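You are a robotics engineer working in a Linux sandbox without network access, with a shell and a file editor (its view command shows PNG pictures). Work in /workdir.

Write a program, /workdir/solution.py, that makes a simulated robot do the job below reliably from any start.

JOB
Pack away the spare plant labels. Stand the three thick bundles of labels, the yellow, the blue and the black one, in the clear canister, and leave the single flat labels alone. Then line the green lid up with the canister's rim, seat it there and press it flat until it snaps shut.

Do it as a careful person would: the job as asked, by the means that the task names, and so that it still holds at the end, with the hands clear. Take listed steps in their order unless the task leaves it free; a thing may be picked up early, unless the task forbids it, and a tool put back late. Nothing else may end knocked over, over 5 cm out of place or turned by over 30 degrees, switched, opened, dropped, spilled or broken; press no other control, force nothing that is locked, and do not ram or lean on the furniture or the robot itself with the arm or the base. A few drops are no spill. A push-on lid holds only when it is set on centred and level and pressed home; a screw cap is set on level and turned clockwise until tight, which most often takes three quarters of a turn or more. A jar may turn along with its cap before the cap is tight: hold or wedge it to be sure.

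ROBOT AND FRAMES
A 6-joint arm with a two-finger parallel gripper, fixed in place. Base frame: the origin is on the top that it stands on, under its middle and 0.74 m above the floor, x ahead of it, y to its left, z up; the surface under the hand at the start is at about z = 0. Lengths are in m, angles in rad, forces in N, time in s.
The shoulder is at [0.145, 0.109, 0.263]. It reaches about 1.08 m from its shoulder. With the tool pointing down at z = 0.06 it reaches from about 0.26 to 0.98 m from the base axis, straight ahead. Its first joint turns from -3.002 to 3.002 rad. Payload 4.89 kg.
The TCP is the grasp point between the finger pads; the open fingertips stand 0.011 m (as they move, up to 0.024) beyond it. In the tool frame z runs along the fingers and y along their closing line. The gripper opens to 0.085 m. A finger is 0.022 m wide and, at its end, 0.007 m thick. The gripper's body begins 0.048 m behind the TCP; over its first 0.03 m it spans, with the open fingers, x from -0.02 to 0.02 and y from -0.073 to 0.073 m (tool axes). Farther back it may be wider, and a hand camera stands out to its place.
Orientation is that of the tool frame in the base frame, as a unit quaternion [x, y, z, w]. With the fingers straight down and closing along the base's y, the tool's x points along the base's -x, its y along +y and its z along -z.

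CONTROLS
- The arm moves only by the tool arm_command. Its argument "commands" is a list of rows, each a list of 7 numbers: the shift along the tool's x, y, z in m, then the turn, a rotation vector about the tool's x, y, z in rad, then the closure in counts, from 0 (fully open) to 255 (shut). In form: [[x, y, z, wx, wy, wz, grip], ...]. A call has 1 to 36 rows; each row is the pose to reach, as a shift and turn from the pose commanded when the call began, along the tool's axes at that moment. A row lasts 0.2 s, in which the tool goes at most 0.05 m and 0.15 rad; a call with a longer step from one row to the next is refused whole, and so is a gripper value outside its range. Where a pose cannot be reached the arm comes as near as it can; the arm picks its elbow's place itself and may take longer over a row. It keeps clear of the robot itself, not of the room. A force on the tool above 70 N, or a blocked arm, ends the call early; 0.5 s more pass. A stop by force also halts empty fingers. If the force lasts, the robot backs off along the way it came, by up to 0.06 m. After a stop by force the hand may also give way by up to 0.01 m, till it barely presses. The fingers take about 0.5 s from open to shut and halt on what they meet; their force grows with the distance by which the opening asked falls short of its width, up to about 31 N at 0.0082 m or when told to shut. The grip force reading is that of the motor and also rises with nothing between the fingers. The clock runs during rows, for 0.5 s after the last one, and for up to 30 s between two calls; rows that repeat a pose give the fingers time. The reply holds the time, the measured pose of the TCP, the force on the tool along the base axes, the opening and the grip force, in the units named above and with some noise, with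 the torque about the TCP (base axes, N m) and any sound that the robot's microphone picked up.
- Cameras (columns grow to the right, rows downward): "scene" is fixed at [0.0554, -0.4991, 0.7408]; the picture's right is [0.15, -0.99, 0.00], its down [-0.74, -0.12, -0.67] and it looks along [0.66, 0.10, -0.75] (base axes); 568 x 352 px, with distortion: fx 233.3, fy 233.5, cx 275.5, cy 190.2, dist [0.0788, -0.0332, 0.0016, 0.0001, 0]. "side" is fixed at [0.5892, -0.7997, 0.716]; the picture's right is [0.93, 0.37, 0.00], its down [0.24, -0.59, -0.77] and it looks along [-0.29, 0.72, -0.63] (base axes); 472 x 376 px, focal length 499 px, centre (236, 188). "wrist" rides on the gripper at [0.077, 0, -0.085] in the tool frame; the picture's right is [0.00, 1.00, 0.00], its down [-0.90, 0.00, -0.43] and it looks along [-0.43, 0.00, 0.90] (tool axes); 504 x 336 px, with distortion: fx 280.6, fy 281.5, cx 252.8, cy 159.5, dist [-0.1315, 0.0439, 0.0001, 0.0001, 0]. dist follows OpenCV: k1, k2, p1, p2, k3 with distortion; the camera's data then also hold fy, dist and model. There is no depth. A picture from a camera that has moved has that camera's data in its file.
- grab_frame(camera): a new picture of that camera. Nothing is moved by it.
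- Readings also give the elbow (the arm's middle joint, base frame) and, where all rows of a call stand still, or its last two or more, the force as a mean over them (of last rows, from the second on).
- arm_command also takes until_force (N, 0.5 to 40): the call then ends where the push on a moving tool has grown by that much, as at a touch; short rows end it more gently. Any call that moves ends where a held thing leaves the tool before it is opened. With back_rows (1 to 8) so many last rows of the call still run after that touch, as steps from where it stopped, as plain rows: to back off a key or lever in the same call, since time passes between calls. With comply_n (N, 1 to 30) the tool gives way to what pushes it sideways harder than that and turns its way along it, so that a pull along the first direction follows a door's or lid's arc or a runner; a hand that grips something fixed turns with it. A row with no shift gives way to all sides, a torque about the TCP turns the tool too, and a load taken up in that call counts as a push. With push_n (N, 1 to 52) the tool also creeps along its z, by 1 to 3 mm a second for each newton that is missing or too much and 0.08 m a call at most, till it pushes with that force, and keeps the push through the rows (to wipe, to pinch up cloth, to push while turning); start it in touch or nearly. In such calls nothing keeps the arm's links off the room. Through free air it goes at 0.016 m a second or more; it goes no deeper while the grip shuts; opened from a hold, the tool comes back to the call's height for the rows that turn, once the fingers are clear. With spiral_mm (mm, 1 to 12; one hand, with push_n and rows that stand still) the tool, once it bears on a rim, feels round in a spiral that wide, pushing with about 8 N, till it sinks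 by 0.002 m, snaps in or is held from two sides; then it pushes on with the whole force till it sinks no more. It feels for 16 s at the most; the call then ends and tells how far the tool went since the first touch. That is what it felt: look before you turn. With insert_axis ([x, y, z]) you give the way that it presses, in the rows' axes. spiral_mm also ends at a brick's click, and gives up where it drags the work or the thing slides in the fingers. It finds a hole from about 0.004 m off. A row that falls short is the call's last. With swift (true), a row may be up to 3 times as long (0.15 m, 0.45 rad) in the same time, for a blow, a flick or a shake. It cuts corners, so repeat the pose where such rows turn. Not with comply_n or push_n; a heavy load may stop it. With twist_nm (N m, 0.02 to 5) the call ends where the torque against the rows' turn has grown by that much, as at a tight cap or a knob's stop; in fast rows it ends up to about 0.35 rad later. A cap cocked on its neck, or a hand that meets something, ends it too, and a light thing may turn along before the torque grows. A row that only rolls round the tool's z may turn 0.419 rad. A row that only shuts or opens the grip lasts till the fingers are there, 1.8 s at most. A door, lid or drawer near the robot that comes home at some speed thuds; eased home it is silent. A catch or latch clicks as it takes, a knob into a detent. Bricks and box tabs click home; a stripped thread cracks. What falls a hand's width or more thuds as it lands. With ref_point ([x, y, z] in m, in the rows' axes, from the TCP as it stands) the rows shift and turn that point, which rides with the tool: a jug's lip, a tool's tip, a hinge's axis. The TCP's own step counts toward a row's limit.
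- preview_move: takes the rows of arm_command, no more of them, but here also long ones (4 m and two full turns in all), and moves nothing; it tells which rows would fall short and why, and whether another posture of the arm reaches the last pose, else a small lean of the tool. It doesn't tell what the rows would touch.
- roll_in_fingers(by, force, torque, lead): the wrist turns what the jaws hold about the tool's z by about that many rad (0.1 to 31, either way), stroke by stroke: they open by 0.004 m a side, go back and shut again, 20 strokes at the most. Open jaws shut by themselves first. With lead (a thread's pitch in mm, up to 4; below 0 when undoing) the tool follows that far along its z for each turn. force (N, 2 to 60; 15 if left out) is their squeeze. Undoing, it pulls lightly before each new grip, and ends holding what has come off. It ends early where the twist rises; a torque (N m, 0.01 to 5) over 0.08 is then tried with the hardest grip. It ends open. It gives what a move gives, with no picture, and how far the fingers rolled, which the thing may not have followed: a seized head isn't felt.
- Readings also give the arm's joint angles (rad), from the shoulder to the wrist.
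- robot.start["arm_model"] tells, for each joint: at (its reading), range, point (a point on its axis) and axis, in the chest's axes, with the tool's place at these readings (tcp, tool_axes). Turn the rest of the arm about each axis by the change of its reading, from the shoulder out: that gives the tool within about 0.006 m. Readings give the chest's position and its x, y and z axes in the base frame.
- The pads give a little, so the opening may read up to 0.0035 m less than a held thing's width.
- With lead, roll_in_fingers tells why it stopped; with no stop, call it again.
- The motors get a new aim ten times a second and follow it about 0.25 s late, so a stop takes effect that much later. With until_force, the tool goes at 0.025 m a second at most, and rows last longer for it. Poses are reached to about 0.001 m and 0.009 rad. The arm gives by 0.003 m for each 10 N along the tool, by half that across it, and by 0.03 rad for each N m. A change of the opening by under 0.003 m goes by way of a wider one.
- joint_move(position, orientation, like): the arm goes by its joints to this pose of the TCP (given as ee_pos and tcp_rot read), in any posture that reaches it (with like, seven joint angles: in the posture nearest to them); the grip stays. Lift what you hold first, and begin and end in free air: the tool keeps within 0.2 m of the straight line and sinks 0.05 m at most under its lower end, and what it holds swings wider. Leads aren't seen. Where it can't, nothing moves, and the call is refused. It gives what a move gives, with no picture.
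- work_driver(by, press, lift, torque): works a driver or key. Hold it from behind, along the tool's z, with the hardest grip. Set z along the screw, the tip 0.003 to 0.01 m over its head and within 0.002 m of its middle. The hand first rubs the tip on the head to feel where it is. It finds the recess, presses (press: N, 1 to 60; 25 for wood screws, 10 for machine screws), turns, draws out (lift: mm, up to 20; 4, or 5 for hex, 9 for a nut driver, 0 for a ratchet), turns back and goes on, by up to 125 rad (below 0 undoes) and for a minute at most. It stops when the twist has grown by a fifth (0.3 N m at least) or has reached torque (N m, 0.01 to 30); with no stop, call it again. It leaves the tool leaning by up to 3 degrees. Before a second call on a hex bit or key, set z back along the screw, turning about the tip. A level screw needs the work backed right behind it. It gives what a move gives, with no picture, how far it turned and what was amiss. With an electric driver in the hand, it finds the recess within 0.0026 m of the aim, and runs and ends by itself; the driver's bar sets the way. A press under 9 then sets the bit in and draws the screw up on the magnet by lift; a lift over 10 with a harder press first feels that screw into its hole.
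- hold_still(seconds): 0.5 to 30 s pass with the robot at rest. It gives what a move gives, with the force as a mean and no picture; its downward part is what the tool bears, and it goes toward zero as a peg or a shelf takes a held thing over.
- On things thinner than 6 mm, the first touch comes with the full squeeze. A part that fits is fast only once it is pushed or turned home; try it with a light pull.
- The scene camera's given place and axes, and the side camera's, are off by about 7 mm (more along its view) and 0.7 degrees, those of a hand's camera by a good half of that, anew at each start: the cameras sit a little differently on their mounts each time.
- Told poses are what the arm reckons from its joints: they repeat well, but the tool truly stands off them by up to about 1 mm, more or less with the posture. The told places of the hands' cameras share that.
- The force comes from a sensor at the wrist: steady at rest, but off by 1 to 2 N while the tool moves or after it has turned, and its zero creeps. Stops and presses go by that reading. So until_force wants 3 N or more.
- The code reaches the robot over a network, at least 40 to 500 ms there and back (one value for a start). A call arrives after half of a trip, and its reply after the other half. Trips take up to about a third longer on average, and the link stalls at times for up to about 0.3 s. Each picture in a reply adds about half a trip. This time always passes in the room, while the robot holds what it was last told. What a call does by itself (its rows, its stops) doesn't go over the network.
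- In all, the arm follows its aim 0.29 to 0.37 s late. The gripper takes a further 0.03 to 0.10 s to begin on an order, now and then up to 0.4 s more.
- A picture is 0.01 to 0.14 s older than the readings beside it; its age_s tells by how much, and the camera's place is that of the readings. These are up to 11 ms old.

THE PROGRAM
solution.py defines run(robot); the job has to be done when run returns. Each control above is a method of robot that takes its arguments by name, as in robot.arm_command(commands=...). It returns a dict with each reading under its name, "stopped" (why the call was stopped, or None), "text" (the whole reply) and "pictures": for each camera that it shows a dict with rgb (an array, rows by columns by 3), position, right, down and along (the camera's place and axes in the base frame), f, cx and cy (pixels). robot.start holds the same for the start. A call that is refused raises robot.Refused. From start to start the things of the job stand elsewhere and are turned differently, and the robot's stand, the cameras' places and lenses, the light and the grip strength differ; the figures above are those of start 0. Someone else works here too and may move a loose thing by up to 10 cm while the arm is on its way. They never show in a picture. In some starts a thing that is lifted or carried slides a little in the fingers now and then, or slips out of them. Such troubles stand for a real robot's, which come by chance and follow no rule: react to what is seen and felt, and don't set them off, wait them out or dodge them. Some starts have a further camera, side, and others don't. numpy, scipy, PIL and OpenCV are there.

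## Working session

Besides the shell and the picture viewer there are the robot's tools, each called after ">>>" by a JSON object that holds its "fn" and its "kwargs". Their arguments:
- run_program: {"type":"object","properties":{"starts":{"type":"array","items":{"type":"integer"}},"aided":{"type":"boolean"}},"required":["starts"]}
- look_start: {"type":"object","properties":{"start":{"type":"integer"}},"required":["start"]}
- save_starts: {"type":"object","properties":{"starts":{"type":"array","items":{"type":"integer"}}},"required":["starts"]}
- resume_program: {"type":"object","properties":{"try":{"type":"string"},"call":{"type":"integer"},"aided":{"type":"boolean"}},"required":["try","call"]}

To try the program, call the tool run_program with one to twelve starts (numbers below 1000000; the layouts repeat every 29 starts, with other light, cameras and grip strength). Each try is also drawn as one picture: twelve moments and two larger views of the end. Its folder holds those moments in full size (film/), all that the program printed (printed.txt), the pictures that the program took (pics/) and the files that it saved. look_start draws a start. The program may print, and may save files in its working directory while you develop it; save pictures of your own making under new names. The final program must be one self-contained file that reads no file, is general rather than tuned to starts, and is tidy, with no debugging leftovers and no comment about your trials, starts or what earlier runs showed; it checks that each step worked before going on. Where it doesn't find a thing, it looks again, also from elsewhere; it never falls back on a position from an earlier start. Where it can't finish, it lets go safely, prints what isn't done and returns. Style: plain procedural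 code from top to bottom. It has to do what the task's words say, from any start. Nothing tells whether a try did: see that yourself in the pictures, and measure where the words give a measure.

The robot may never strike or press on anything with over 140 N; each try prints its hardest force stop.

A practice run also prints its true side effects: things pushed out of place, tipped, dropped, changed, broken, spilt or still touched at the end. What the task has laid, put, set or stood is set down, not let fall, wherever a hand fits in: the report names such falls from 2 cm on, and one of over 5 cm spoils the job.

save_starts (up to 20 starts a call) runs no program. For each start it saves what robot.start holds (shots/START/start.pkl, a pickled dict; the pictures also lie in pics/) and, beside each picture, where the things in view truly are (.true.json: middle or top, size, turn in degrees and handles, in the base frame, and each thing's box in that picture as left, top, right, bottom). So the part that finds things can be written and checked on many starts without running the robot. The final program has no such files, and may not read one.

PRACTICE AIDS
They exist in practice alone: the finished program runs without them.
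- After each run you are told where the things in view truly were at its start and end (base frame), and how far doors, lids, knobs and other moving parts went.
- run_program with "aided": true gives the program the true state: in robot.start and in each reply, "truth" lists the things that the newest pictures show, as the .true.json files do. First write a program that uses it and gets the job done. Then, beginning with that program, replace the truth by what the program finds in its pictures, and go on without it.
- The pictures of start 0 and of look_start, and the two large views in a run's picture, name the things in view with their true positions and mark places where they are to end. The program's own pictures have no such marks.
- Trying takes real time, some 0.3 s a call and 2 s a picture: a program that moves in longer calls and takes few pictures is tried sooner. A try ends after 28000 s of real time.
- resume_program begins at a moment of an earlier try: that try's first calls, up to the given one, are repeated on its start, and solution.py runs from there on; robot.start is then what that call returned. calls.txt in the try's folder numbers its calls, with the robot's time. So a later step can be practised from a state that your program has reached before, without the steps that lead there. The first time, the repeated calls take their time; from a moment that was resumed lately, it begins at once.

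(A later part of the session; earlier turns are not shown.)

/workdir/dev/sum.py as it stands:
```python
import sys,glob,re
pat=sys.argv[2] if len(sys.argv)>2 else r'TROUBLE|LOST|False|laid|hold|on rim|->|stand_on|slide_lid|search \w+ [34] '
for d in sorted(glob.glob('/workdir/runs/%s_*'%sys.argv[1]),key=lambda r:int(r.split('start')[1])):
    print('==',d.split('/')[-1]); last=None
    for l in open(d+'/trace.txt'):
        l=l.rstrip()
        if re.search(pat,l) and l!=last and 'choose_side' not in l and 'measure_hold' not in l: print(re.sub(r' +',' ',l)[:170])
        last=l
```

```bash
cd /workdir && ls runs | tail -8 && wc -l src/*.py && python3 dev/sum.py 066 'on rim|confirm lid' | head -120
```

```text
065_start28
066_start0
066_start1
066_start2
066_start4
066_start5
066_start6
066_start8
  113 src/a_head.py
  196 src/b_arm.py
  140 src/c_cam.py
  115 src/d_fit.py
  166 src/e_find.py
   95 src/f_room.py
   93 src/g_look.py
  165 src/h_bundles.py
  244 src/i_lid.py
   58 src/j_run.py
 1385 total
== 066_start0
16 100s confirm lid 0.83 e[ 0 0 -1] y-0.1 t0/0
29 276s confirm lid 0.88 e[ 0 0 -1] y-0.1 t0/0
30 302s confirm lid 0.84 e[ 0 1 -1] y-0.0 t0/0
36 371s confirm lid 0.85 e[ 0 1 -1] y0.1 t0/0
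36 371s on rim [ -6.2 -8. -17.3] 64.2 t0.8 true [ -6 -8 -18] 64 t0 | lid 0.85 e[ 0 1 -1] y0.1 t0/0 | can 0.75 e[0 1 0] y0.3 t0/0
37 379s confirm lid 0.85 e[ 0 1 -1] y0.4 t0/0
40 421s confirm lid 0.84 e[0 0 0] y0.3 t1/0
40 421s on rim [ -2.6 0.9 -17.6] 17.0 t1.2 true [ -2 1 -18] 16 t0 | lid 0.84 e[0 0 0] y0.3 t1/0 | can 0.78 e[0 0 0] y1.3 t0/0
41 432s confirm lid 0.87 e[1 0 0] y0.4 t1/0
44 466s confirm lid 0.79 e[ 0 1 -2] y-0.4 t6/8
44 466s on rim [ -5.1 4. -12.5] -4.2 t6.2 true [ -5 5 -14] -5 t8 | lid 0.79 e[ 0 1 -2] y-0.4 t6/8 | can 0.83 e[0 0 0] y0.4 t0/0
45 474s confirm lid 0.81 e[ 0 1 -2] y-0.3 t6/8
48 509s confirm lid 0.60 e[ 1 -2 7] y2.7 t9/0 LOST
48 509s on rim [-10.5 0.8 1.8] 0.2 t1.0 true [-10 1 2] 0 t0 | lid 0.03 e[1 0 0] y-0.2 t1/0 | can 0.82 e[0 0 0] y-0.0 t0/0
49 517s confirm lid 0.80 e[1 0 0] y-0.3 t1/0
52 553s confirm lid 0.83 e[0 0 0] y0.4 t1/0
52 553s on rim [-9. 2.1 2.3] 0.7 t1.1 true [-9 2 2] 2 t0 | lid 0.83 e[0 0 0] y0.4 t1/0 | can 0.75 e[0 0 0] y-0.9 t0/0
53 564s confirm lid 0.85 e[1 0 0] y0.4 t1/0
56 597s confirm lid 0.83 e[0 1 0] y-0.2 t1/0
56 597s on rim [-8.2 3.5 2.1] 1.5 t1.1 true [-8 4 2] 1 t0 | lid 0.83 e[0 1 0] y-0.2 t1/0 | can 0.79 e[0 0 0] y0.2 t0/0
57 608s confirm lid 0.87 e[1 0 0] y-0.4 t1/0
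60 640s confirm lid 0.84 e[0 0 0] y0.0 t1/0
60 640s on rim [-7.2 4.9 2.2] 0.8 t1.1 true [-8 5 2] 1 t0 | lid 0.84 e[0 0 0] y0.0 t1/0 | can 0.79 e[1 0 0] y-0.2 t0/0
61 652s confirm lid 0.88 e[0 0 0] y-0.5 t1/0
== 066_start1
16 87s confirm lid 0.83 e[ 0 -1 -1] y-0.1 t0/0
29 258s confirm lid 0.89 e[-1 -1 -1] y0.1 t0/0
30 276s confirm lid 0.83 e[ 0 0 -1] y-0.9 t0/0
36 350s confirm lid 0.83 e[ 0 -1 -1] y-0.2 t0/0
36 350s on rim [ 13. -3.1 -17.1] -41.7 t0.5 true [ 13 -3 -18] -42 t0 | lid 0.83 e[ 0 -1 -1] y-0.2 t0/0 | can 0.78 e[ 0 -1 0] y0.1 t0/0
37 359s confirm lid 0.82 e[ 0 -1 -1] y0.5 t0/0
40 390s confirm lid 0.83 e[ 0 0 -1] y0.0 t1/0
40 390s on rim [ 0.5 0.5 -16.9] -15.1 t1.2 true [ 0 1 -18] -15 t0 | lid 0.83 e[ 0 0 -1] y0.0 t1/0 | can 0.85 e[ 0 -1 0] y-0.1 t0/0
41 400s confirm lid 0.85 e[ 0 0 -1] y-0.3 t1/0
44 430s confirm lid 0.82 e[ 0 0 -1] y-0.0 t1/0
44 430s on rim [ 0.2 -0.5 0.6] -0.2 t1.3 true [1 0 0] 0 t0 | lid 0.82 e[ 0 0 -1] y-0.0 t1/0 | can 0.86 e[-1 -1 0] y-0.2 t0/0
45 439s confirm lid 0.79 e[ 1 0 -1] y-0.6 t1/0
== 066_start2
16 97s confirm lid 0.87 e[-1 -1 -1] y0.1 t0/0
21 157s confirm lid 0.89
26 225s confirm lid 0.86
39 392s confirm lid 0.91 e[-1 -1 -1] y0.1 t0/0
40 416s confirm lid 0.87 e[ 0 -1 -1] y-0.8 t0/0
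46 493s confirm lid 0.83 e[ 0 -1 -1] y0.1 t0/0
46 493s on rim [ 9.5 -8.9 -17.4] -29.5 t0.5 true [ 10 -9 -18] -30 t0 | lid 0.83 e[ 0 -1 -1] y0.1 t0/0 | can 0.77 e[-1 -1 0] y0.6 t0/0
47 503s confirm lid 0.83 e[ 0 -1 -1] y0.5 t0/0
50 537s confirm lid 0.83 e[ 0 0 -1] y-0.1 t0/0
50 537s on rim [ 0.7 0.2 -17.4] -16.4 t0.9 true [ 1 1 -18] -15 t0 | lid 0.83 e[ 0 0 -1] y-0.1 t0/0 | can 0.81 e[ 0 -1 0] y-1.6 t0/0
51 547s confirm lid 0.84 e[ 1 0 -1] y0.3 t0/0
54 582s confirm lid 0.84 e[ 0 -1 0] y0.1 t1/0
54 582s on rim [0.1 0.2 0.4] -0.3 t1.2 true [0 0 0] 0 t0 | lid 0.84 e[ 0 -1 0] y0.1 t1/0 | can 0.84 e[0 0 0] y-0.3 t0/0
55 591s confirm lid 0.86 e[0 0 0] y-0.9 t1/0
== 066_start4
16 94s confirm lid 0.80 e[ 0 -1 -1] y0.2 t0/0
29 267s confirm lid 0.88 e[ 0 -1 -1] y-0.1 t0/0
30 290s confirm lid 0.83 e[ 0 0 -1] y0.1 t0/0
36 354s confirm lid 0.82 e[ 0 0 -1] y-0.5 t1/0
36 354s on rim [ 0.6 -12.2 -17.4] 38.3 t1.0 true [ 1 -12 -18] 38 t0 | lid 0.82 e[ 0 0 -1] y-0.5 t1/0 | can 0.75 e[0 0 0] y-0.2 t0/0
37 364s confirm lid 0.81 e[ 0 0 -1] y0.0 t1/0
40 398s confirm lid 0.81 e[ 0 0 -1] y0.2 t1/0
40 398s on rim [ -0. -0.6 -17.3] 15.4 t1.1 true [ 0 0 -18] 15 t0 | lid 0.81 e[ 0 0 -1] y0.2 t1/0 | can 0.83 e[ 0 -1 0] y0.6 t0/0
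41 410s confirm lid 0.81 e[ 0 0 -1] y0.3 t1/0
44 442s confirm lid 0.81 e[ 0 -1 0] y-0.6 t0/0
44 442s on rim [ 0.4 -0.4 0.3] 0.2 t0.7 true [ 0 -1 0] 0 t0 | lid 0.81 e[ 0 -1 0] y-0.6 t0/0 | can 0.84 e[0 0 0] y-0.3 t0/0
45 451s confirm lid 0.72 e[ 1 -1 0] y-0.4 t0/0
== 066_start5
16 79s confirm lid 0.82 e[ 1 0 -1] y0.4 t0/0
29 244s confirm lid 0.88 e[ 0 -1 -1] y-0.0 t0/0
30 268s confirm lid 0.84 e[ 0 0 -1] y-0.1 t0/0
36 337s confirm lid 0.84 e[ 1 0 -1] y-0.5 t0/0
36 337s on rim [ 10. -7.7 -17.1] 32.6 t0.6 true [ 10 -8 -18] 32 t0 | lid 0.84 e[ 1 0 -1] y-0.5 t0/0 | can 0.77 e[1 0 0] y0.2 t0/0
37 346s confirm lid 0.81 e[ 1 0 -1] y-0.1 t0/0
40 376s confirm lid 0.85 e[ 1 0 -1] y-0.3 t0/0
40 376s on rim [ 1.2 -0.6 -17.3] 14.8 t0.6 true [ 1 -1 -18] 14 t0 | lid 0.85 e[ 1 0 -1] y-0.3 t0/0 | can 0.80 e[1 0 0] y0.5 t0/0
41 388s confirm lid 0.87 e[ 2 0 -1] y-0.3 t0/0
44 417s confirm lid 0.84 e[ 1 0 -1] y-0.0 t0/0
44 417s on rim [ 0.2 -0.9 0.8] -1.3 t0.9 true [0 0 0] -1 t0 | lid 0.84 e[ 1 0 -1] y-0.0 t0/0 | can 0.84 e[1 0 0] y-0.4 t0/0
45 426s confirm lid 0.81 e[ 2 0 -1] y-0.0 t0/0
== 066_start6
16 104s confirm lid 0.82 e[ 0 0 -1] y0.1 t0/0
26 215s confirm lid 0.83
53 562s confirm lid 0.85 e[-1 0 -1] y0.2 t0/0
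54 584s confirm lid 0.79 e[-2 1 -1] y0.0 t0/0
60 665s confirm lid 0.74 e[1 0 0] y-0.0 t0/0
60 665s on rim [ 8.1 1.7 -18.3] -41.1 t0.9 true [ 8 1 -18] -42 t0 | lid 0.74 e[1 0 0] y-0.0 t0/0 | can 0.74 e[1 1 0] y0.8 t0/0
61 676s confirm lid 0.71 e[1 1 0] y0.5 t0/0
64 712s confirm lid 0.74 e[0 1 0] y-0.9 t1/0
64 712s on rim [ 0. 0.6 -18.2] -17.5 t1.6 true [ -1 1 -18] -18 t0 | lid 0.74 e[0 1 0] y-0.9 t1/0 | can 0.74 e[1 1 0] y-0.4 t0/0
65 723s confirm lid 0.77 e[1 1 0] y-0.4 t1/0
68 759s confirm lid 0.75 e[0 1 0] y0.5 t1/0
68 759s on rim [ 0.9 -0. 0.1] -0.2 t2.0 true [ 0 -1 0] 0 t0 | lid 0.75 e[0 1 0] y0.5 t1/0 | can 0.80 e[1 2 0] y0.4 t0/0
69 770s confirm lid 0.74 e[1 1 0] y-0.4 t1/0
== 066_start8
16 76s confirm lid 0.82 e[ 1 -1 -1] y-0.1 t0/0
29 232s confirm lid 0.85 e[ 0 -1 -1] y0.1 t0/0
30 255s confirm lid 0.80 e[ 1 0 -1] y-0.7 t0/0
36 314s confirm lid 0.81 e[ 1 -1 -1] y0.9 t0/0
36 314s on rim [ -4.7 -4.8 -17. ] -38.9 t0.7 true [ -5 -6 -18] -38 t0 | lid 0.81 e[ 1 -1 -1] y0.9 t0/0 | can 0.73 e[1 0 0] y0.0 t0/0
37 323s confirm lid 0.79 e[ 1 -1 -1] y0.4 t0/0
40 353s confirm lid 0.82 e[ 1 0 -1] y0.0 t1/0
40 353s on rim [ -3.1 -0.2 -16.6] -16.8 t1.0 true [ -3 0 -18] -17 t0 | lid 0.82 e[ 1 0 -1] y0.0 t1/0 | can 0.82 e[ 1 -1 0] y0.2 t0/0
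41 362s confirm lid 0.80 e[ 1 0 -1] y-0.1 t1/0
44 392s confirm lid 0.82 e[ 2 -1 -1] y0.5 t0/0
44 392s on rim [-0.2 -0.2 1.2] 1.4 t0.9 true [0 0 0] 1 t0 | lid 0.82 e[ 2 -1 -1] y0.5 t0/0 | can 0.87 e[ 1 -1 0] y0.9 t0/0
45 400s confirm lid 0.82 e[ 2 -1 -1] y-0.1 t0/0
```

```bash
cd /workdir && cat src/i_lid.py src/j_run.py
```

```text
# ---------------------------------------------------------------- the lid
#
# The lid is wider than the jaws, so it is slid out over the table's edge and pinched across a corner.
# The finger under it would keep it from its seat. It is therefore laid askew on top of the rim,
# and turned by two fingertips until it lines up and drops home.

LEVEL = np.array([[0.0, 0.0, 1.0], [1.0, 0.0, 0.0], [0.0, 1.0, 0.0]])   # fingers along x, camera to the left
SLANT = 0.35                      # of the fingers to the lid's side
LID_OPENING = 0.04
INSET = 0.025                     # how far the lid's middle stays inside the table's edge
ON_RIM, SEATED = 0.1975, 0.18     # the height of its middle on the canister


def level_effort(hand, ignore):
    """The effort of a level pose of the hand and of the way to it, from above and along the fingers."""
    back = shifted(hand, [0, 0, -0.055])
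    return effort([hand, back, over(*back)], LID_OPENING, ignore)


def edge_effort(hand, margin):
    """The effort of taking the lid at the table's edge, which the lower finger must miss by the margin."""
    point, out = max(S.edges, key=lambda edge: (hand[0] - edge[0]) @ edge[1])
    corners = placed(np.vstack(hand_parts(LID_OPENING)), hand)
    clearance = ((corners[corners[:, 2] < 0.004] - point) @ out).min()
    return level_effort(hand, ["lid"]) + 100 * max(0.0, 0.02 - clearance) if clearance > margin else np.inf


def best_laying(hold, near=None):
    """The cost of laying a lid that is so held askew on the rim, and the hand's pose, just clear of the wall.

    The hand's axes may be asked to stay near given ones."""
    (p, axes), options = S.things["canister"], []
    for angle, flip in product(np.radians(np.r_[-65:-20:5, 25:70:5]), (0, np.pi)):
        centred = holding((at_height(p, ON_RIM), turn(UP * (angle + flip)) @ axes), hold)
        if near is not None and np.linalg.norm(turn_vector(centred[1] @ near.T)) > 0.35:
            continue
        for offset in np.arange(0.006, 0.017 if near is None else 0.021, 0.002):
            hand = shifted(centred, offset * np.array([0.97, 0, -0.26]))
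            if gaps(placed(hand_cloud(LID_OPENING), hand), "canister").min() > 0.004:
                wrist = placed(plane_grid(0.02, 0, (-0.06, -0.3), (0.07, -0.1))[..., [0, 2, 1]], hand)
                cost = level_effort(hand, SIZES) + 100 * offset + 2 * abs(abs(angle) - 0.7)
                options.append((cost + 3 * np.mean(map_value(S.bare, wrist) == 0), hand))
                break
    return min(options, key=first, default=(np.inf, None))


def corner_holds():
    """How the lid can lie in the level hand, with the pads spanning a corner and the camera on the outer side.

    Each hold comes with the cost of laying the lid on the canister with it."""
    for k, side in product((0, 1), (1, -1)):
        pads = np.r_[np.roll(LID[:2], k) / 2 - 0.0143, 0] * [-1, side, 1]
        R = turn(UP * side * SLANT) @ LEVEL * [side, side, 1]
        hold = within((pads + (PAD / 2 - TIP) * R[:, 2], R), (np.zeros(3), turn(UP * k * np.pi / 2)))
        yield best_laying(hold)[0], hold


def edge_places(holds):
    """Poses to which the lid could be slid, each with its cost and the outward direction of its edge."""
    here, axes = S.things["lid"]
    for (point, out), shift in product(S.edges, np.arange(-0.4, 0.41, 0.05)):
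        middle = at_height(here + ((point - here) @ out - INSET) * out + shift * np.cross(out, UP), LID[2] / 2)
        swept = np.linspace(here, middle, 20)[:, None] + box_corners(-0.35 * LID, 0.35 * LID)
        litter = np.mean((map_value(S.table, swept) > 0) & (map_value(S.bare, swept) == 0))
        length = np.linalg.norm(middle - here)
        for (cost, hold), angle in product(holds, np.radians([30, 42, 54, 66])) if length < 0.55 else ():
            side = np.sign(hold[1][1, 2])
            R = turn(UP * (bearing(-out) + side * angle)) @ LEVEL * [side, side, 1] @ hold[1]
            swing = wrap(2 * (bearing(R[:, 0]) - bearing(axes[:, 0]))) / 2
            cost += edge_effort(holding((middle, R), hold), 0.011) + 20 * litter + 6 * length + 0.5 * abs(swing)
            yield cost, (middle, turn(UP * swing) @ axes), out


def touch_lid(R, opening):
    """Check from above that the lid is still there, and come down on its middle with the fingertips."""
    p = S.things["lid"][0]
    set_grip(FULL_OPENING)
    travel(p + 0.17 * UP, R)
    if not confirm("lid", [look()]) or np.linalg.norm(S.things["lid"][0] - p) > 0.007:
        raise Trouble("the lid is not where it was")
    set_grip(opening)
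    p = p + (LID[2] / 2 + fingertips(opening)) * UP
    move((p + 0.018 * UP, R))
    if not move((p - 0.012 * UP, R), step=0.004, until_force=5):
        raise Trouble("the fingertips did not meet the lid")


def drag_lid(steps, force, **options):
    """Press the fingertips on the lid, move them by these shifts and turns from where they are, and lift them."""
    dwell(4, push_n=force)
    p, R = tool_pose()
    move(*[(p + shift, turn(UP * swing) @ R) for shift, swing in steps], step=0.008, **options)
    move(shifted(tool_pose(), [0, 0, -0.05]))


def slide_lid(holds):
    """Turn the lid and draw it out over the table's edge, with both fingertips staying over the table."""
    cost, goal, out = min(edge_places(holds), key=first, default=(np.inf, None, None))
    if cost == np.inf:
        raise Trouble("the lid cannot be brought to an edge within reach")
    p, R = S.things["lid"]
    swing, options = turn_vector(goal[1] @ R.T)[2], []
    for yaw in bearing(out) + np.array([0, np.pi]):
        poses = [(at_height(place, 0.04), pointing_down(angle))
                 for place, angle in ((p, yaw - swing), (p, yaw), (goal[0], yaw))]
        options.append((effort([over(*poses[0]), *poses, over(*poses[2])], FULL_OPENING, ["lid"]), poses[0][1]))
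    touch_lid(min(options, key=first)[1], FULL_OPENING)
    drag_lid([(0, swing), (at_height(goal[0] - p, 0), swing)], 9, push_n=9)
    note("lid", goal)
    move(shifted(tool_pose(), [0.03, 0, -0.11]))
    if not confirm("lid", [look()]):
        raise Trouble("the lid did not follow the fingers")


def fetch_lid():
    """Take the lid by a corner that stands far enough out over the table's edge, or else slide it there."""
    lid, holds = S.things["lid"], [item for item in corner_holds() if item[0] < 10]
    if not holds:
        raise Trouble("there is no room to work beside the canister")
    hands = [(cost, holding((lid[0], lid[1] * [sign, sign, 1]), hold)) for cost, hold in holds for sign in (1, -1)]
    cost, S.perch = min(((cost + edge_effort(hand, 0.006), hand) for cost, hand in hands), key=first)
    if cost > 12:
        return slide_lid(holds)
    set_grip(LID_OPENING)
    travel(*shifted(S.perch, [0, 0, -0.055]))
    pose, support = fit(LID_SHAPE, lid, [look()], 0.2 * ON_TABLE, NEAR)
    if support < 0.5 or np.linalg.norm(pose[0] - lid[0]) > 0.015:
        S.things.pop("lid")
        raise Trouble("the lid is not where it was")
    move(S.perch, step=0.006)
    take("lid", 0.024, 0.031)


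def put_lid_back():
    """Return the held lid to the table's edge."""
    p, R = S.perch
    travel(p + 0.05 * UP, R)
    move(S.perch, step=0.005)
    release(LID_OPENING)
    move(shifted(S.perch, [0, 0, -0.055]), step=0.01)
    S.things.pop("lid")


def laying_pose(near=None):
    cost, hand = best_laying(S.hold, near)
    if cost > 12:
        put_lid_back()
        raise Trouble("there is no room to lay the lid down in this hold")
    return hand


def lay_lid():
    """Lay the held lid on the rim, having checked both the hold and the canister's place."""
    p, R = laying_pose()
    travel(p + 0.09 * UP, R)
    views = [look()]
    move((p + 0.04 * UP, R))
    views.append(look())
    measure_hold(without_shade(views[1]))
    views = [without(view, placed(1.1 * LID_SHAPE, out_of(view.tool, S.hold))) for view in views]
    pose, support = fit(CANISTER_SHAPE, S.things["canister"], views, 0.2 * ON_TABLE)
    S.debug = support, pose
    if support < 0.3 or np.linalg.norm(pose[0] - S.things["canister"][0]) > 0.015:
        put_lid_back()
        S.things.pop("canister")
        raise Trouble("the canister is not where it was")
    p, R = laying_pose(R)
    move((p + 0.03 * UP, R))
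    move((p - 0.005 * UP, R), step=0.003, until_force=6)
    release(LID_OPENING)
    move(shifted(tool_pose(), [0, 0, -0.055]), step=0.007)


def inspect_lid():
    """Measure the lid, and the canister under it, from three sides."""
    set_grip(FULL_OPENING)
    views = look_round(S.things["lid"][0], 0.465, 0.22)
    if not (confirm("lid", views, RESTING) or search("lid", views) and is_covered()):
        raise Trouble("the lid is not where it was")
    views = [without(view, placed(1.05 * LID_SHAPE, S.things["lid"])) for view in views]
    guesses = [S.last["canister"], *scan(CANISTER_SHAPE, at_height(S.things["lid"][0], CANISTER[2] / 2), views, 0.04)]
    canister, support = max((fit(CANISTER_SHAPE, guess, views, ON_TABLE) for guess in guesses), key=lambda item: item[1])
    S.debug = support, canister
    if support < 0.3:
        raise Trouble("the canister does not show under the lid")
    note("canister", canister)


def misfit_of_lid():
    """The shift and the turn that would bring the lid into its seat."""
    (p, R), (middle, axes) = S.things["lid"], S.things["canister"]
    return at_height(middle, SEATED) - p, wrap(2 * (bearing(axes[:, 0]) - bearing(R[:, 0]))) / 2


def turn_lid():
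    """Centre the lid on the rim and turn it: from afar not quite into line, and from near by on through it."""
    (p, axes), (shift, swing) = S.things["lid"], misfit_of_lid()
    shift, sense = at_height(shift, 0), np.sign(swing)
    if abs(axes[2, 2]) < 0.997:
        steps = [(shift - 0.003 * unit(at_height(axes[:, 2], 0)), swing)]
    elif abs(swing) > 0.45 or np.linalg.norm(shift) > 0.006:
        steps = [(shift, swing - 0.24 * sense)]
    else:
        steps = [(shift, swing / 2), (shift, swing + 0.2 * sense)]
    options = []
    for yaw in bearing(axes[:, 0]) + np.arange(4) * np.pi / 2:
        qs = [posture(p + 0.03 * UP, pointing_down(yaw + angle)) for angle in (0, steps[-1][1])]
        if strain(qs) < np.inf:
            R = pointing_down(yaw)
            options.append((strain(qs) + 30 * abs(R[:, 1] @ axes[:, 2]) + 0.1 * abs(qs[0][5]), R))
    touch_lid(min(options, key=first)[1], FULL_OPENING)
    drag_lid(steps, 18 if abs(axes[2, 2]) > 0.997 else 8)
    note("lid", (at_height(p + shift, SEATED if len(steps) > 1 else p[2]),
                 turn(UP * (swing if len(steps) > 1 else steps[0][1])) @ axes))


def press_lid():
    """Press the middle of the seated lid, harder and harder until it snaps."""
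    touch_lid(pointing_down(bearing(S.things["lid"][0])), 0)
    for force in (20, 28, 35):
        dwell(8, push_n=force)
        if S.snapped:
            break
    dwell(3, push_n=3)
    move(over(*tool_pose()))


def close():
    """One step towards the closed canister. Returns whether the lid has been pressed and has snapped shut."""
    if S.held:
        locate("canister")
        lay_lid()
    elif locate("lid") and not is_covered():
        locate("canister")
        fetch_lid()
    else:
        inspect_lid()
        if np.abs(misfit_of_lid()[0]).max() < 0.005:
            press_lid()
            return S.snapped
        turn_lid()
    return False


# ---------------------------------------------------------------- the job

def draw_back():
    """Rise clear of everything, an empty hand first backing off along its fingers."""
    if not S.held and tool_pose()[0][2] < LEVEL_TRAVEL_Z - 0.02:
        move(shifted(tool_pose(), [0, 0, -0.03]), step=0.01)
    move(over(*tool_pose()))


def let_go():
    """Set down what the hand holds, and draw back."""
    if S.held == "lid":
        put_lid_back()
    elif S.held:
        stand_on_table()
    draw_back()


def attempt(step, *arguments):
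    """What a step returns, or None if it runs into trouble."""
    try:
        return step(*arguments)
    except Trouble as trouble:
        print(trouble)
        S.troubles[str(trouble)] += 1
        return None


def persist(step, *arguments):
    """Repeat a step until it reaches its goal, or the same trouble keeps coming back. Returns which."""
    S.troubles.clear()
    for _ in range(40):
        result = attempt(step, *arguments)
        if result:
            return True
        if result is None:
            attempt(draw_back)
        if any(count > (9 if "slipped" in trouble else 3) for trouble, count in S.troubles.items()):
            break
    attempt(let_go)
    return False


def run(robot):
    S.robot, S.reply, S.grip, S.held, S.snapped = robot, robot.start, 0, None, False
    S.mount, S.things, S.last, S.first, S.troubles, S.tried = np.zeros(6), {}, {}, {}, Counter(), []
    load_arm_model(robot.start)
    missing = list(BUNDLES)
    for _ in range(3 if persist(take_stock) else 0):
        for name in missing:
            persist(pack, name)
        missing = [name for name in BUNDLES if not is_packed(name)]
    for name in missing:
        print(f"Not done: {title(name)} does not stand in the canister.")
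    if missing or not persist(close):
        print("Not done: the lid is not snapped shut.")
    else:
        print("Done: the three bundles stand in the canister, and its lid has snapped shut.")
```

```bash
cd /workdir && cat src/a_head.py src/b_arm.py
```

```text
"""Stand three bundles of plant labels in a clear canister, then seat its lid and snap it shut.

A pose is a pair: a place and a matrix whose columns are the axes, both in the base frame.
"""
from collections import Counter
from itertools import product
from types import SimpleNamespace

import cv2
import numpy as np
from scipy import ndimage
from scipy.optimize import least_squares
from scipy.spatial.transform import Rotation

UP = np.array([0.0, 0.0, 1.0])
BUNDLES = ("yellow", "blue", "black")
BUNDLE = np.array([0.025, 0.031, 0.138])
CANISTER = np.array([0.124, 0.112, 0.184])
LID = np.array([0.133, 0.121, 0.027])
SIZES = {"canister": CANISTER, "lid": LID, **dict.fromkeys(BUNDLES, BUNDLE)}

FULL_OPENING = 0.0851
TIP = 0.0222                      # fingertips beyond the TCP at an opening near 0.03 m
FINGER, PAD = 0.022, 0.0375       # a finger's width and its pad's length
CAMERA_IN_TOOL = np.array([0.077, 0.0, -0.085])
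TRAVEL_Z = 0.38                   # TCP heights at which the hand and its load clear everything
LEVEL_TRAVEL_Z = 0.33

CELL = 0.004                      # the maps of the table
GRID_LOW, GRID_HIGH = (-0.3, -1.0), (1.05, 0.9)

S = SimpleNamespace()             # the robot, its last reply and what is known of the scene


class Trouble(Exception):
    """A step did not work."""


def title(name):
    return f"the {name} bundle" if name in BUNDLES else f"the {name}"


# ---------------------------------------------------------------- geometry

def first(option):
    return option[0]


def wrap(angle):
    return (angle + np.pi) % (2 * np.pi) - np.pi


def heading(angle):
    return np.array([np.cos(angle), np.sin(angle), 0.0])


def bearing(vector):
    return np.arctan2(vector[1], vector[0])


def unit(vector):
    return vector / (np.linalg.norm(vector) + 1e-12)


def turn(vector):
    return cv2.Rodrigues(np.asarray(vector, float))[0]


def turn_vector(R):
    return Rotation.from_matrix(R).as_rotvec()


def turn_onto(a, b):
    """The shortest turn that brings direction a onto b."""
    return turn(unit(np.cross(a, b)) * np.arccos(np.clip(a @ b, -1, 1)))


def at_height(point, z):
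    return np.array([point[0], point[1], z])


def shifted(pose, offset):
    """The pose moved along its own axes."""
    return pose[0] + pose[1] @ offset, pose[1]


def within(frame, pose):
    return frame[1].T @ (pose[0] - frame[0]), frame[1].T @ pose[1]


def out_of(frame, pose):
    return frame[0] + frame[1] @ pose[0], frame[1] @ pose[1]


def holding(pose, hold):
    """The tool's pose in which a thing that lies so in the hand has this pose."""
    R = pose[1] @ hold[1].T
    return pose[0] - R @ hold[0], R


def placed(points, pose):
    return points.reshape(-1, 3) @ pose[1].T + pose[0]


def box_corners(low, high):
    return np.array([[x, y, z] for x in (low[0], high[0]) for y in (low[1], high[1]) for z in (low[2], high[2])])


def pointing_down(yaw):
    """Fingers down; the camera looks along yaw and the jaws close across it."""
    return np.column_stack([-heading(yaw), heading(yaw + np.pi / 2), -UP])


# ---------------------------------------------------------------- arm

JOINTS = [0, 1, 3, 4, 5, 6]       # the readings that belong to real joints
POST = np.array([-0.14, -0.14])   # the post on the robot's stand
POST_ANGLE = -1.9                 # the first joint's angle at which the forearm nears it
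WRIST = 0.242                     # the last two joints' axes cross this far behind the TCP


def load_arm_model(start):
    model, chest = start["arm_model"], np.array(start["chest position"])
    axes = np.array(model["axis"])[JOINTS]
    S.arm = SimpleNamespace(
        zero=np.array(model["at"])[JOINTS], limits=np.array(model["range"])[JOINTS],
        points=np.array(model["point"])[JOINTS] + chest,
        axes=axes / np.linalg.norm(axes, axis=1, keepdims=True),
        tcp=np.array(model["tcp"]) + chest,
        tool=Rotation.from_matrix(np.array(model["tool_axes"]).T).as_matrix())
    S.arm.limits[0, 0] = POST_ANGLE


def forward(q):
    """Tool place and axes, and each joint's point and axis, at joint angles q."""
    R, shift, points, axes = np.eye(3), np.zeros(3), [], []
    for point, axis, angle in zip(S.arm.points, S.arm.axes, q - S.arm.zero):
        points.append(R @ point + shift)
        axes.append(R @ axis)
        Q = turn(axis * angle)
        shift, R = shift + R @ (point - Q @ point), R @ Q
    return R @ S.arm.tcp + shift, R @ S.arm.tool, np.array(points), np.array(axes)


def inverse(p, R, seed):
    """Joint angles near seed that reach the pose, or None."""
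    q = np.array(seed, float)
    for _ in range(40):
        place, tool, points, axes = forward(q)
        error = np.r_[p - place, 0.3 * turn_vector(R @ tool.T)]
        if np.linalg.norm(error) < 2e-4:
            middle = S.arm.limits.mean(1)
            q = wrap(q - middle) + middle
            inside = (q > S.arm.limits[:, 0] + 0.04) & (q < S.arm.limits[:, 1] - 0.04)
            return q if inside.all() else None
        J = np.vstack([np.cross(axes, place - points).T, 0.3 * axes.T])
        step = np.linalg.solve(J.T @ J + 1e-5 * np.eye(6), J.T @ error)
        q += step / max(1.0, np.abs(step).max() / 0.5)
    return None


def is_level(R):
    return abs(R[2, 1]) > 0.7


def posture(p, R):
    """Joint angles for a pose, with the hand hanging from the wrist or held out level, or None."""
    base = bearing(p - WRIST * R[:, 2]) - 0.25
    if is_level(R):
        return inverse(p, R, [base, 1.0, 1.2, 0.63, wrap(bearing(R[:, 2]) - base - np.pi / 2), -R[2, 1] * np.pi / 2])
    return inverse(p, R, [base, 0.2, 1.5, 1.3, np.pi / 2, wrap(base - bearing(R[:, 1]) + np.pi / 2)])


def over(p, R):
    """The pose raised to the height for travel."""
    return at_height(p, max(p[2], LEVEL_TRAVEL_Z if is_level(R) else TRAVEL_Z)), R


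def strain(qs):
    """0 if the arm runs through the postures with ease; more near its limits; infinite beyond them.

    Among the limits are the post, the base, and a wrist folded so far that the hand meets the forearm."""
    if any(q is None for q in qs) or np.abs(np.diff(qs, axis=0)).max(initial=0) > 2.5:
        return np.inf
    if any(np.hypot(*p[:2]) < 0.22 or np.hypot(*points[2, :2] - POST) < 0.11 for p, _, points, _ in map(forward, qs)):
        return np.inf
    _, _, elbow, slope, wrist, _ = np.transpose(qs)
    folded = np.abs(wrist) - np.where(wrist > 0, np.minimum(2.13 + 0.73 * slope, 2.62), 2.62)
    excess = np.max([elbow - 2.45, 0.8 - elbow, 0.45 - np.abs(wrist), folded + 0.15], initial=0)
    return 8 * excess if folded.max() < 0 else np.inf


def arm_spine(q):
    """Points along the middle of the forearm and the wrist."""
    p, R, (_, _, elbow, near, far, _), _ = forward(q)
    centre = p - WRIST * R[:, 2]
    links = [np.linspace(1.2 * a - 0.2 * b, b, 4) for a, b in ((near, far), (far, centre))]
    return np.vstack([np.linspace(elbow, near, 10), *links, centre - 0.02 * R[:, 2]])


def joints():
    return np.array(S.reply["joint angles"])[JOINTS]


def tool_pose():
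    return np.array(S.reply["ee_pos"], float), Rotation.from_quat(S.reply["tcp_rot"]).as_matrix()


def command(control, **arguments):
    """Call one of the robot's moves. Returns why it stopped early, or None."""
    try:
        S.reply = control(**arguments)
    except S.robot.Refused as refusal:
        raise Trouble(f"a move was refused: {refusal}")
    S.snapped |= "snap" in str(S.reply.get("heard"))
    if S.held and ("left the tool" in (S.reply["stopped"] or "") or S.reply["grip_width"] < 0.01):
        name, S.held = S.held, None
        S.last[name] = tool_pose()
        raise Trouble(f"{title(name)} slipped out")
    return S.reply["stopped"]


def dwell(rows, **options):
    """Stay at the commanded pose for so many rows."""
    command(S.robot.arm_command, commands=[[0.0] * 6 + [S.grip]] * rows, **options)


def follow(poses, **options):
    """Run through the poses, one a row. Returns why the move stopped early, or None."""
    poses = list(poses) + [poses[-1]]
    for k in range(0, len(poses), 36):
        here, part = tool_pose(), poses[k:k + 36]
        rows = [[*map(float, p), *map(float, turn_vector(R)), S.grip] for p, R in (within(here, pose) for pose in part)]
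        stopped = command(S.robot.arm_command, commands=rows, **options)
        if stopped:
            return stopped
        p, R = within(tool_pose(), part[-1])
        if np.linalg.norm(p) > 0.012 or np.linalg.norm(turn_vector(R)) > 0.06:
            raise Trouble("the arm fell short of a pose")
    return None


def path(poses, step):
    """Short steps from where the tool is through the poses."""
    steps, (p0, R0) = [], tool_pose()
    for p1, R1 in poses:
        w = turn_vector(R0.T @ R1)
        n = int(max(np.linalg.norm(p1 - p0) / step, np.linalg.norm(w) / min(0.1, 7 * step))) + 1
        steps += [(p0 + (p1 - p0) * k / n, R0 @ turn(w * k / n)) for k in range(1, n + 1)]
        p0, R0 = p1, R1
    return steps


def move(*poses, step=0.025, **options):
    """Go through the poses in straight lines. Returns whether a touch that was asked for ended the move."""
    stopped = follow(path(poses, step), **options)
    if stopped and "left the tool" in stopped:    # not a held thing, but one that the fingers only touched
        stopped = follow(path(poses[-1:], step), **options)
    if stopped and "until_force" not in options:
        raise Trouble(stopped)
    return bool(stopped)


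def waypoints(p, R, stride):
    """Postures, a stride apart, from over the tool's pose to over this one."""
    start, goal = inverse(*over(*tool_pose()), joints()), posture(*over(p, R))
    if goal is None:
        raise Trouble("a pose is out of reach")
    start = joints() if start is None else start
    return np.linspace(start, goal, int((np.abs(goal - start) * [1, 1, 1, 1, 1, 0.5]).max() / stride) + 2)


def travel(p, R):
    """Cross the table by the joints, above everything on it, then come down on the pose."""
    *between, goal = waypoints(p, R, 0.9)[1:]
    legs = [(q, over(*forward(q)[:2])) for q in between if strain([q]) < 1.2] + [(goal, over(p, R))]
    if over(*tool_pose())[0][2] > tool_pose()[0][2] + 0.01:
        move(over(*tool_pose()))
    for q, (place, axes) in legs:
        stopped = command(S.robot.joint_move, position=place.tolist(), like=np.insert(q, 2, 0).tolist(),
                          orientation=Rotation.from_matrix(axes).as_quat().tolist())
        if stopped:
            raise Trouble(stopped)
    if p[2] < tool_pose()[0][2] - 0.005:
        move((p, R))


def set_grip(opening):
    """Open the jaws to this width, or shut them with 0. Returns the width reached."""
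    S.grip = int(round(255 * (1 - opening / FULL_OPENING)))
    dwell(4)
    return S.reply["grip_width"]


def take(name, narrowest, widest):
    """Shut the jaws on a thing, and note how it lies in the hand."""
    pose = S.things.pop(name)
    if not narrowest < set_grip(0) < widest:
        set_grip(0.045)
        raise Trouble("the jaws did not close on the right thing")
    S.held, S.hold = name, within(tool_pose(), pose)


def release(opening):
    name, S.held = S.held, None
    note(name, out_of(tool_pose(), S.hold))
    set_grip(opening)
```

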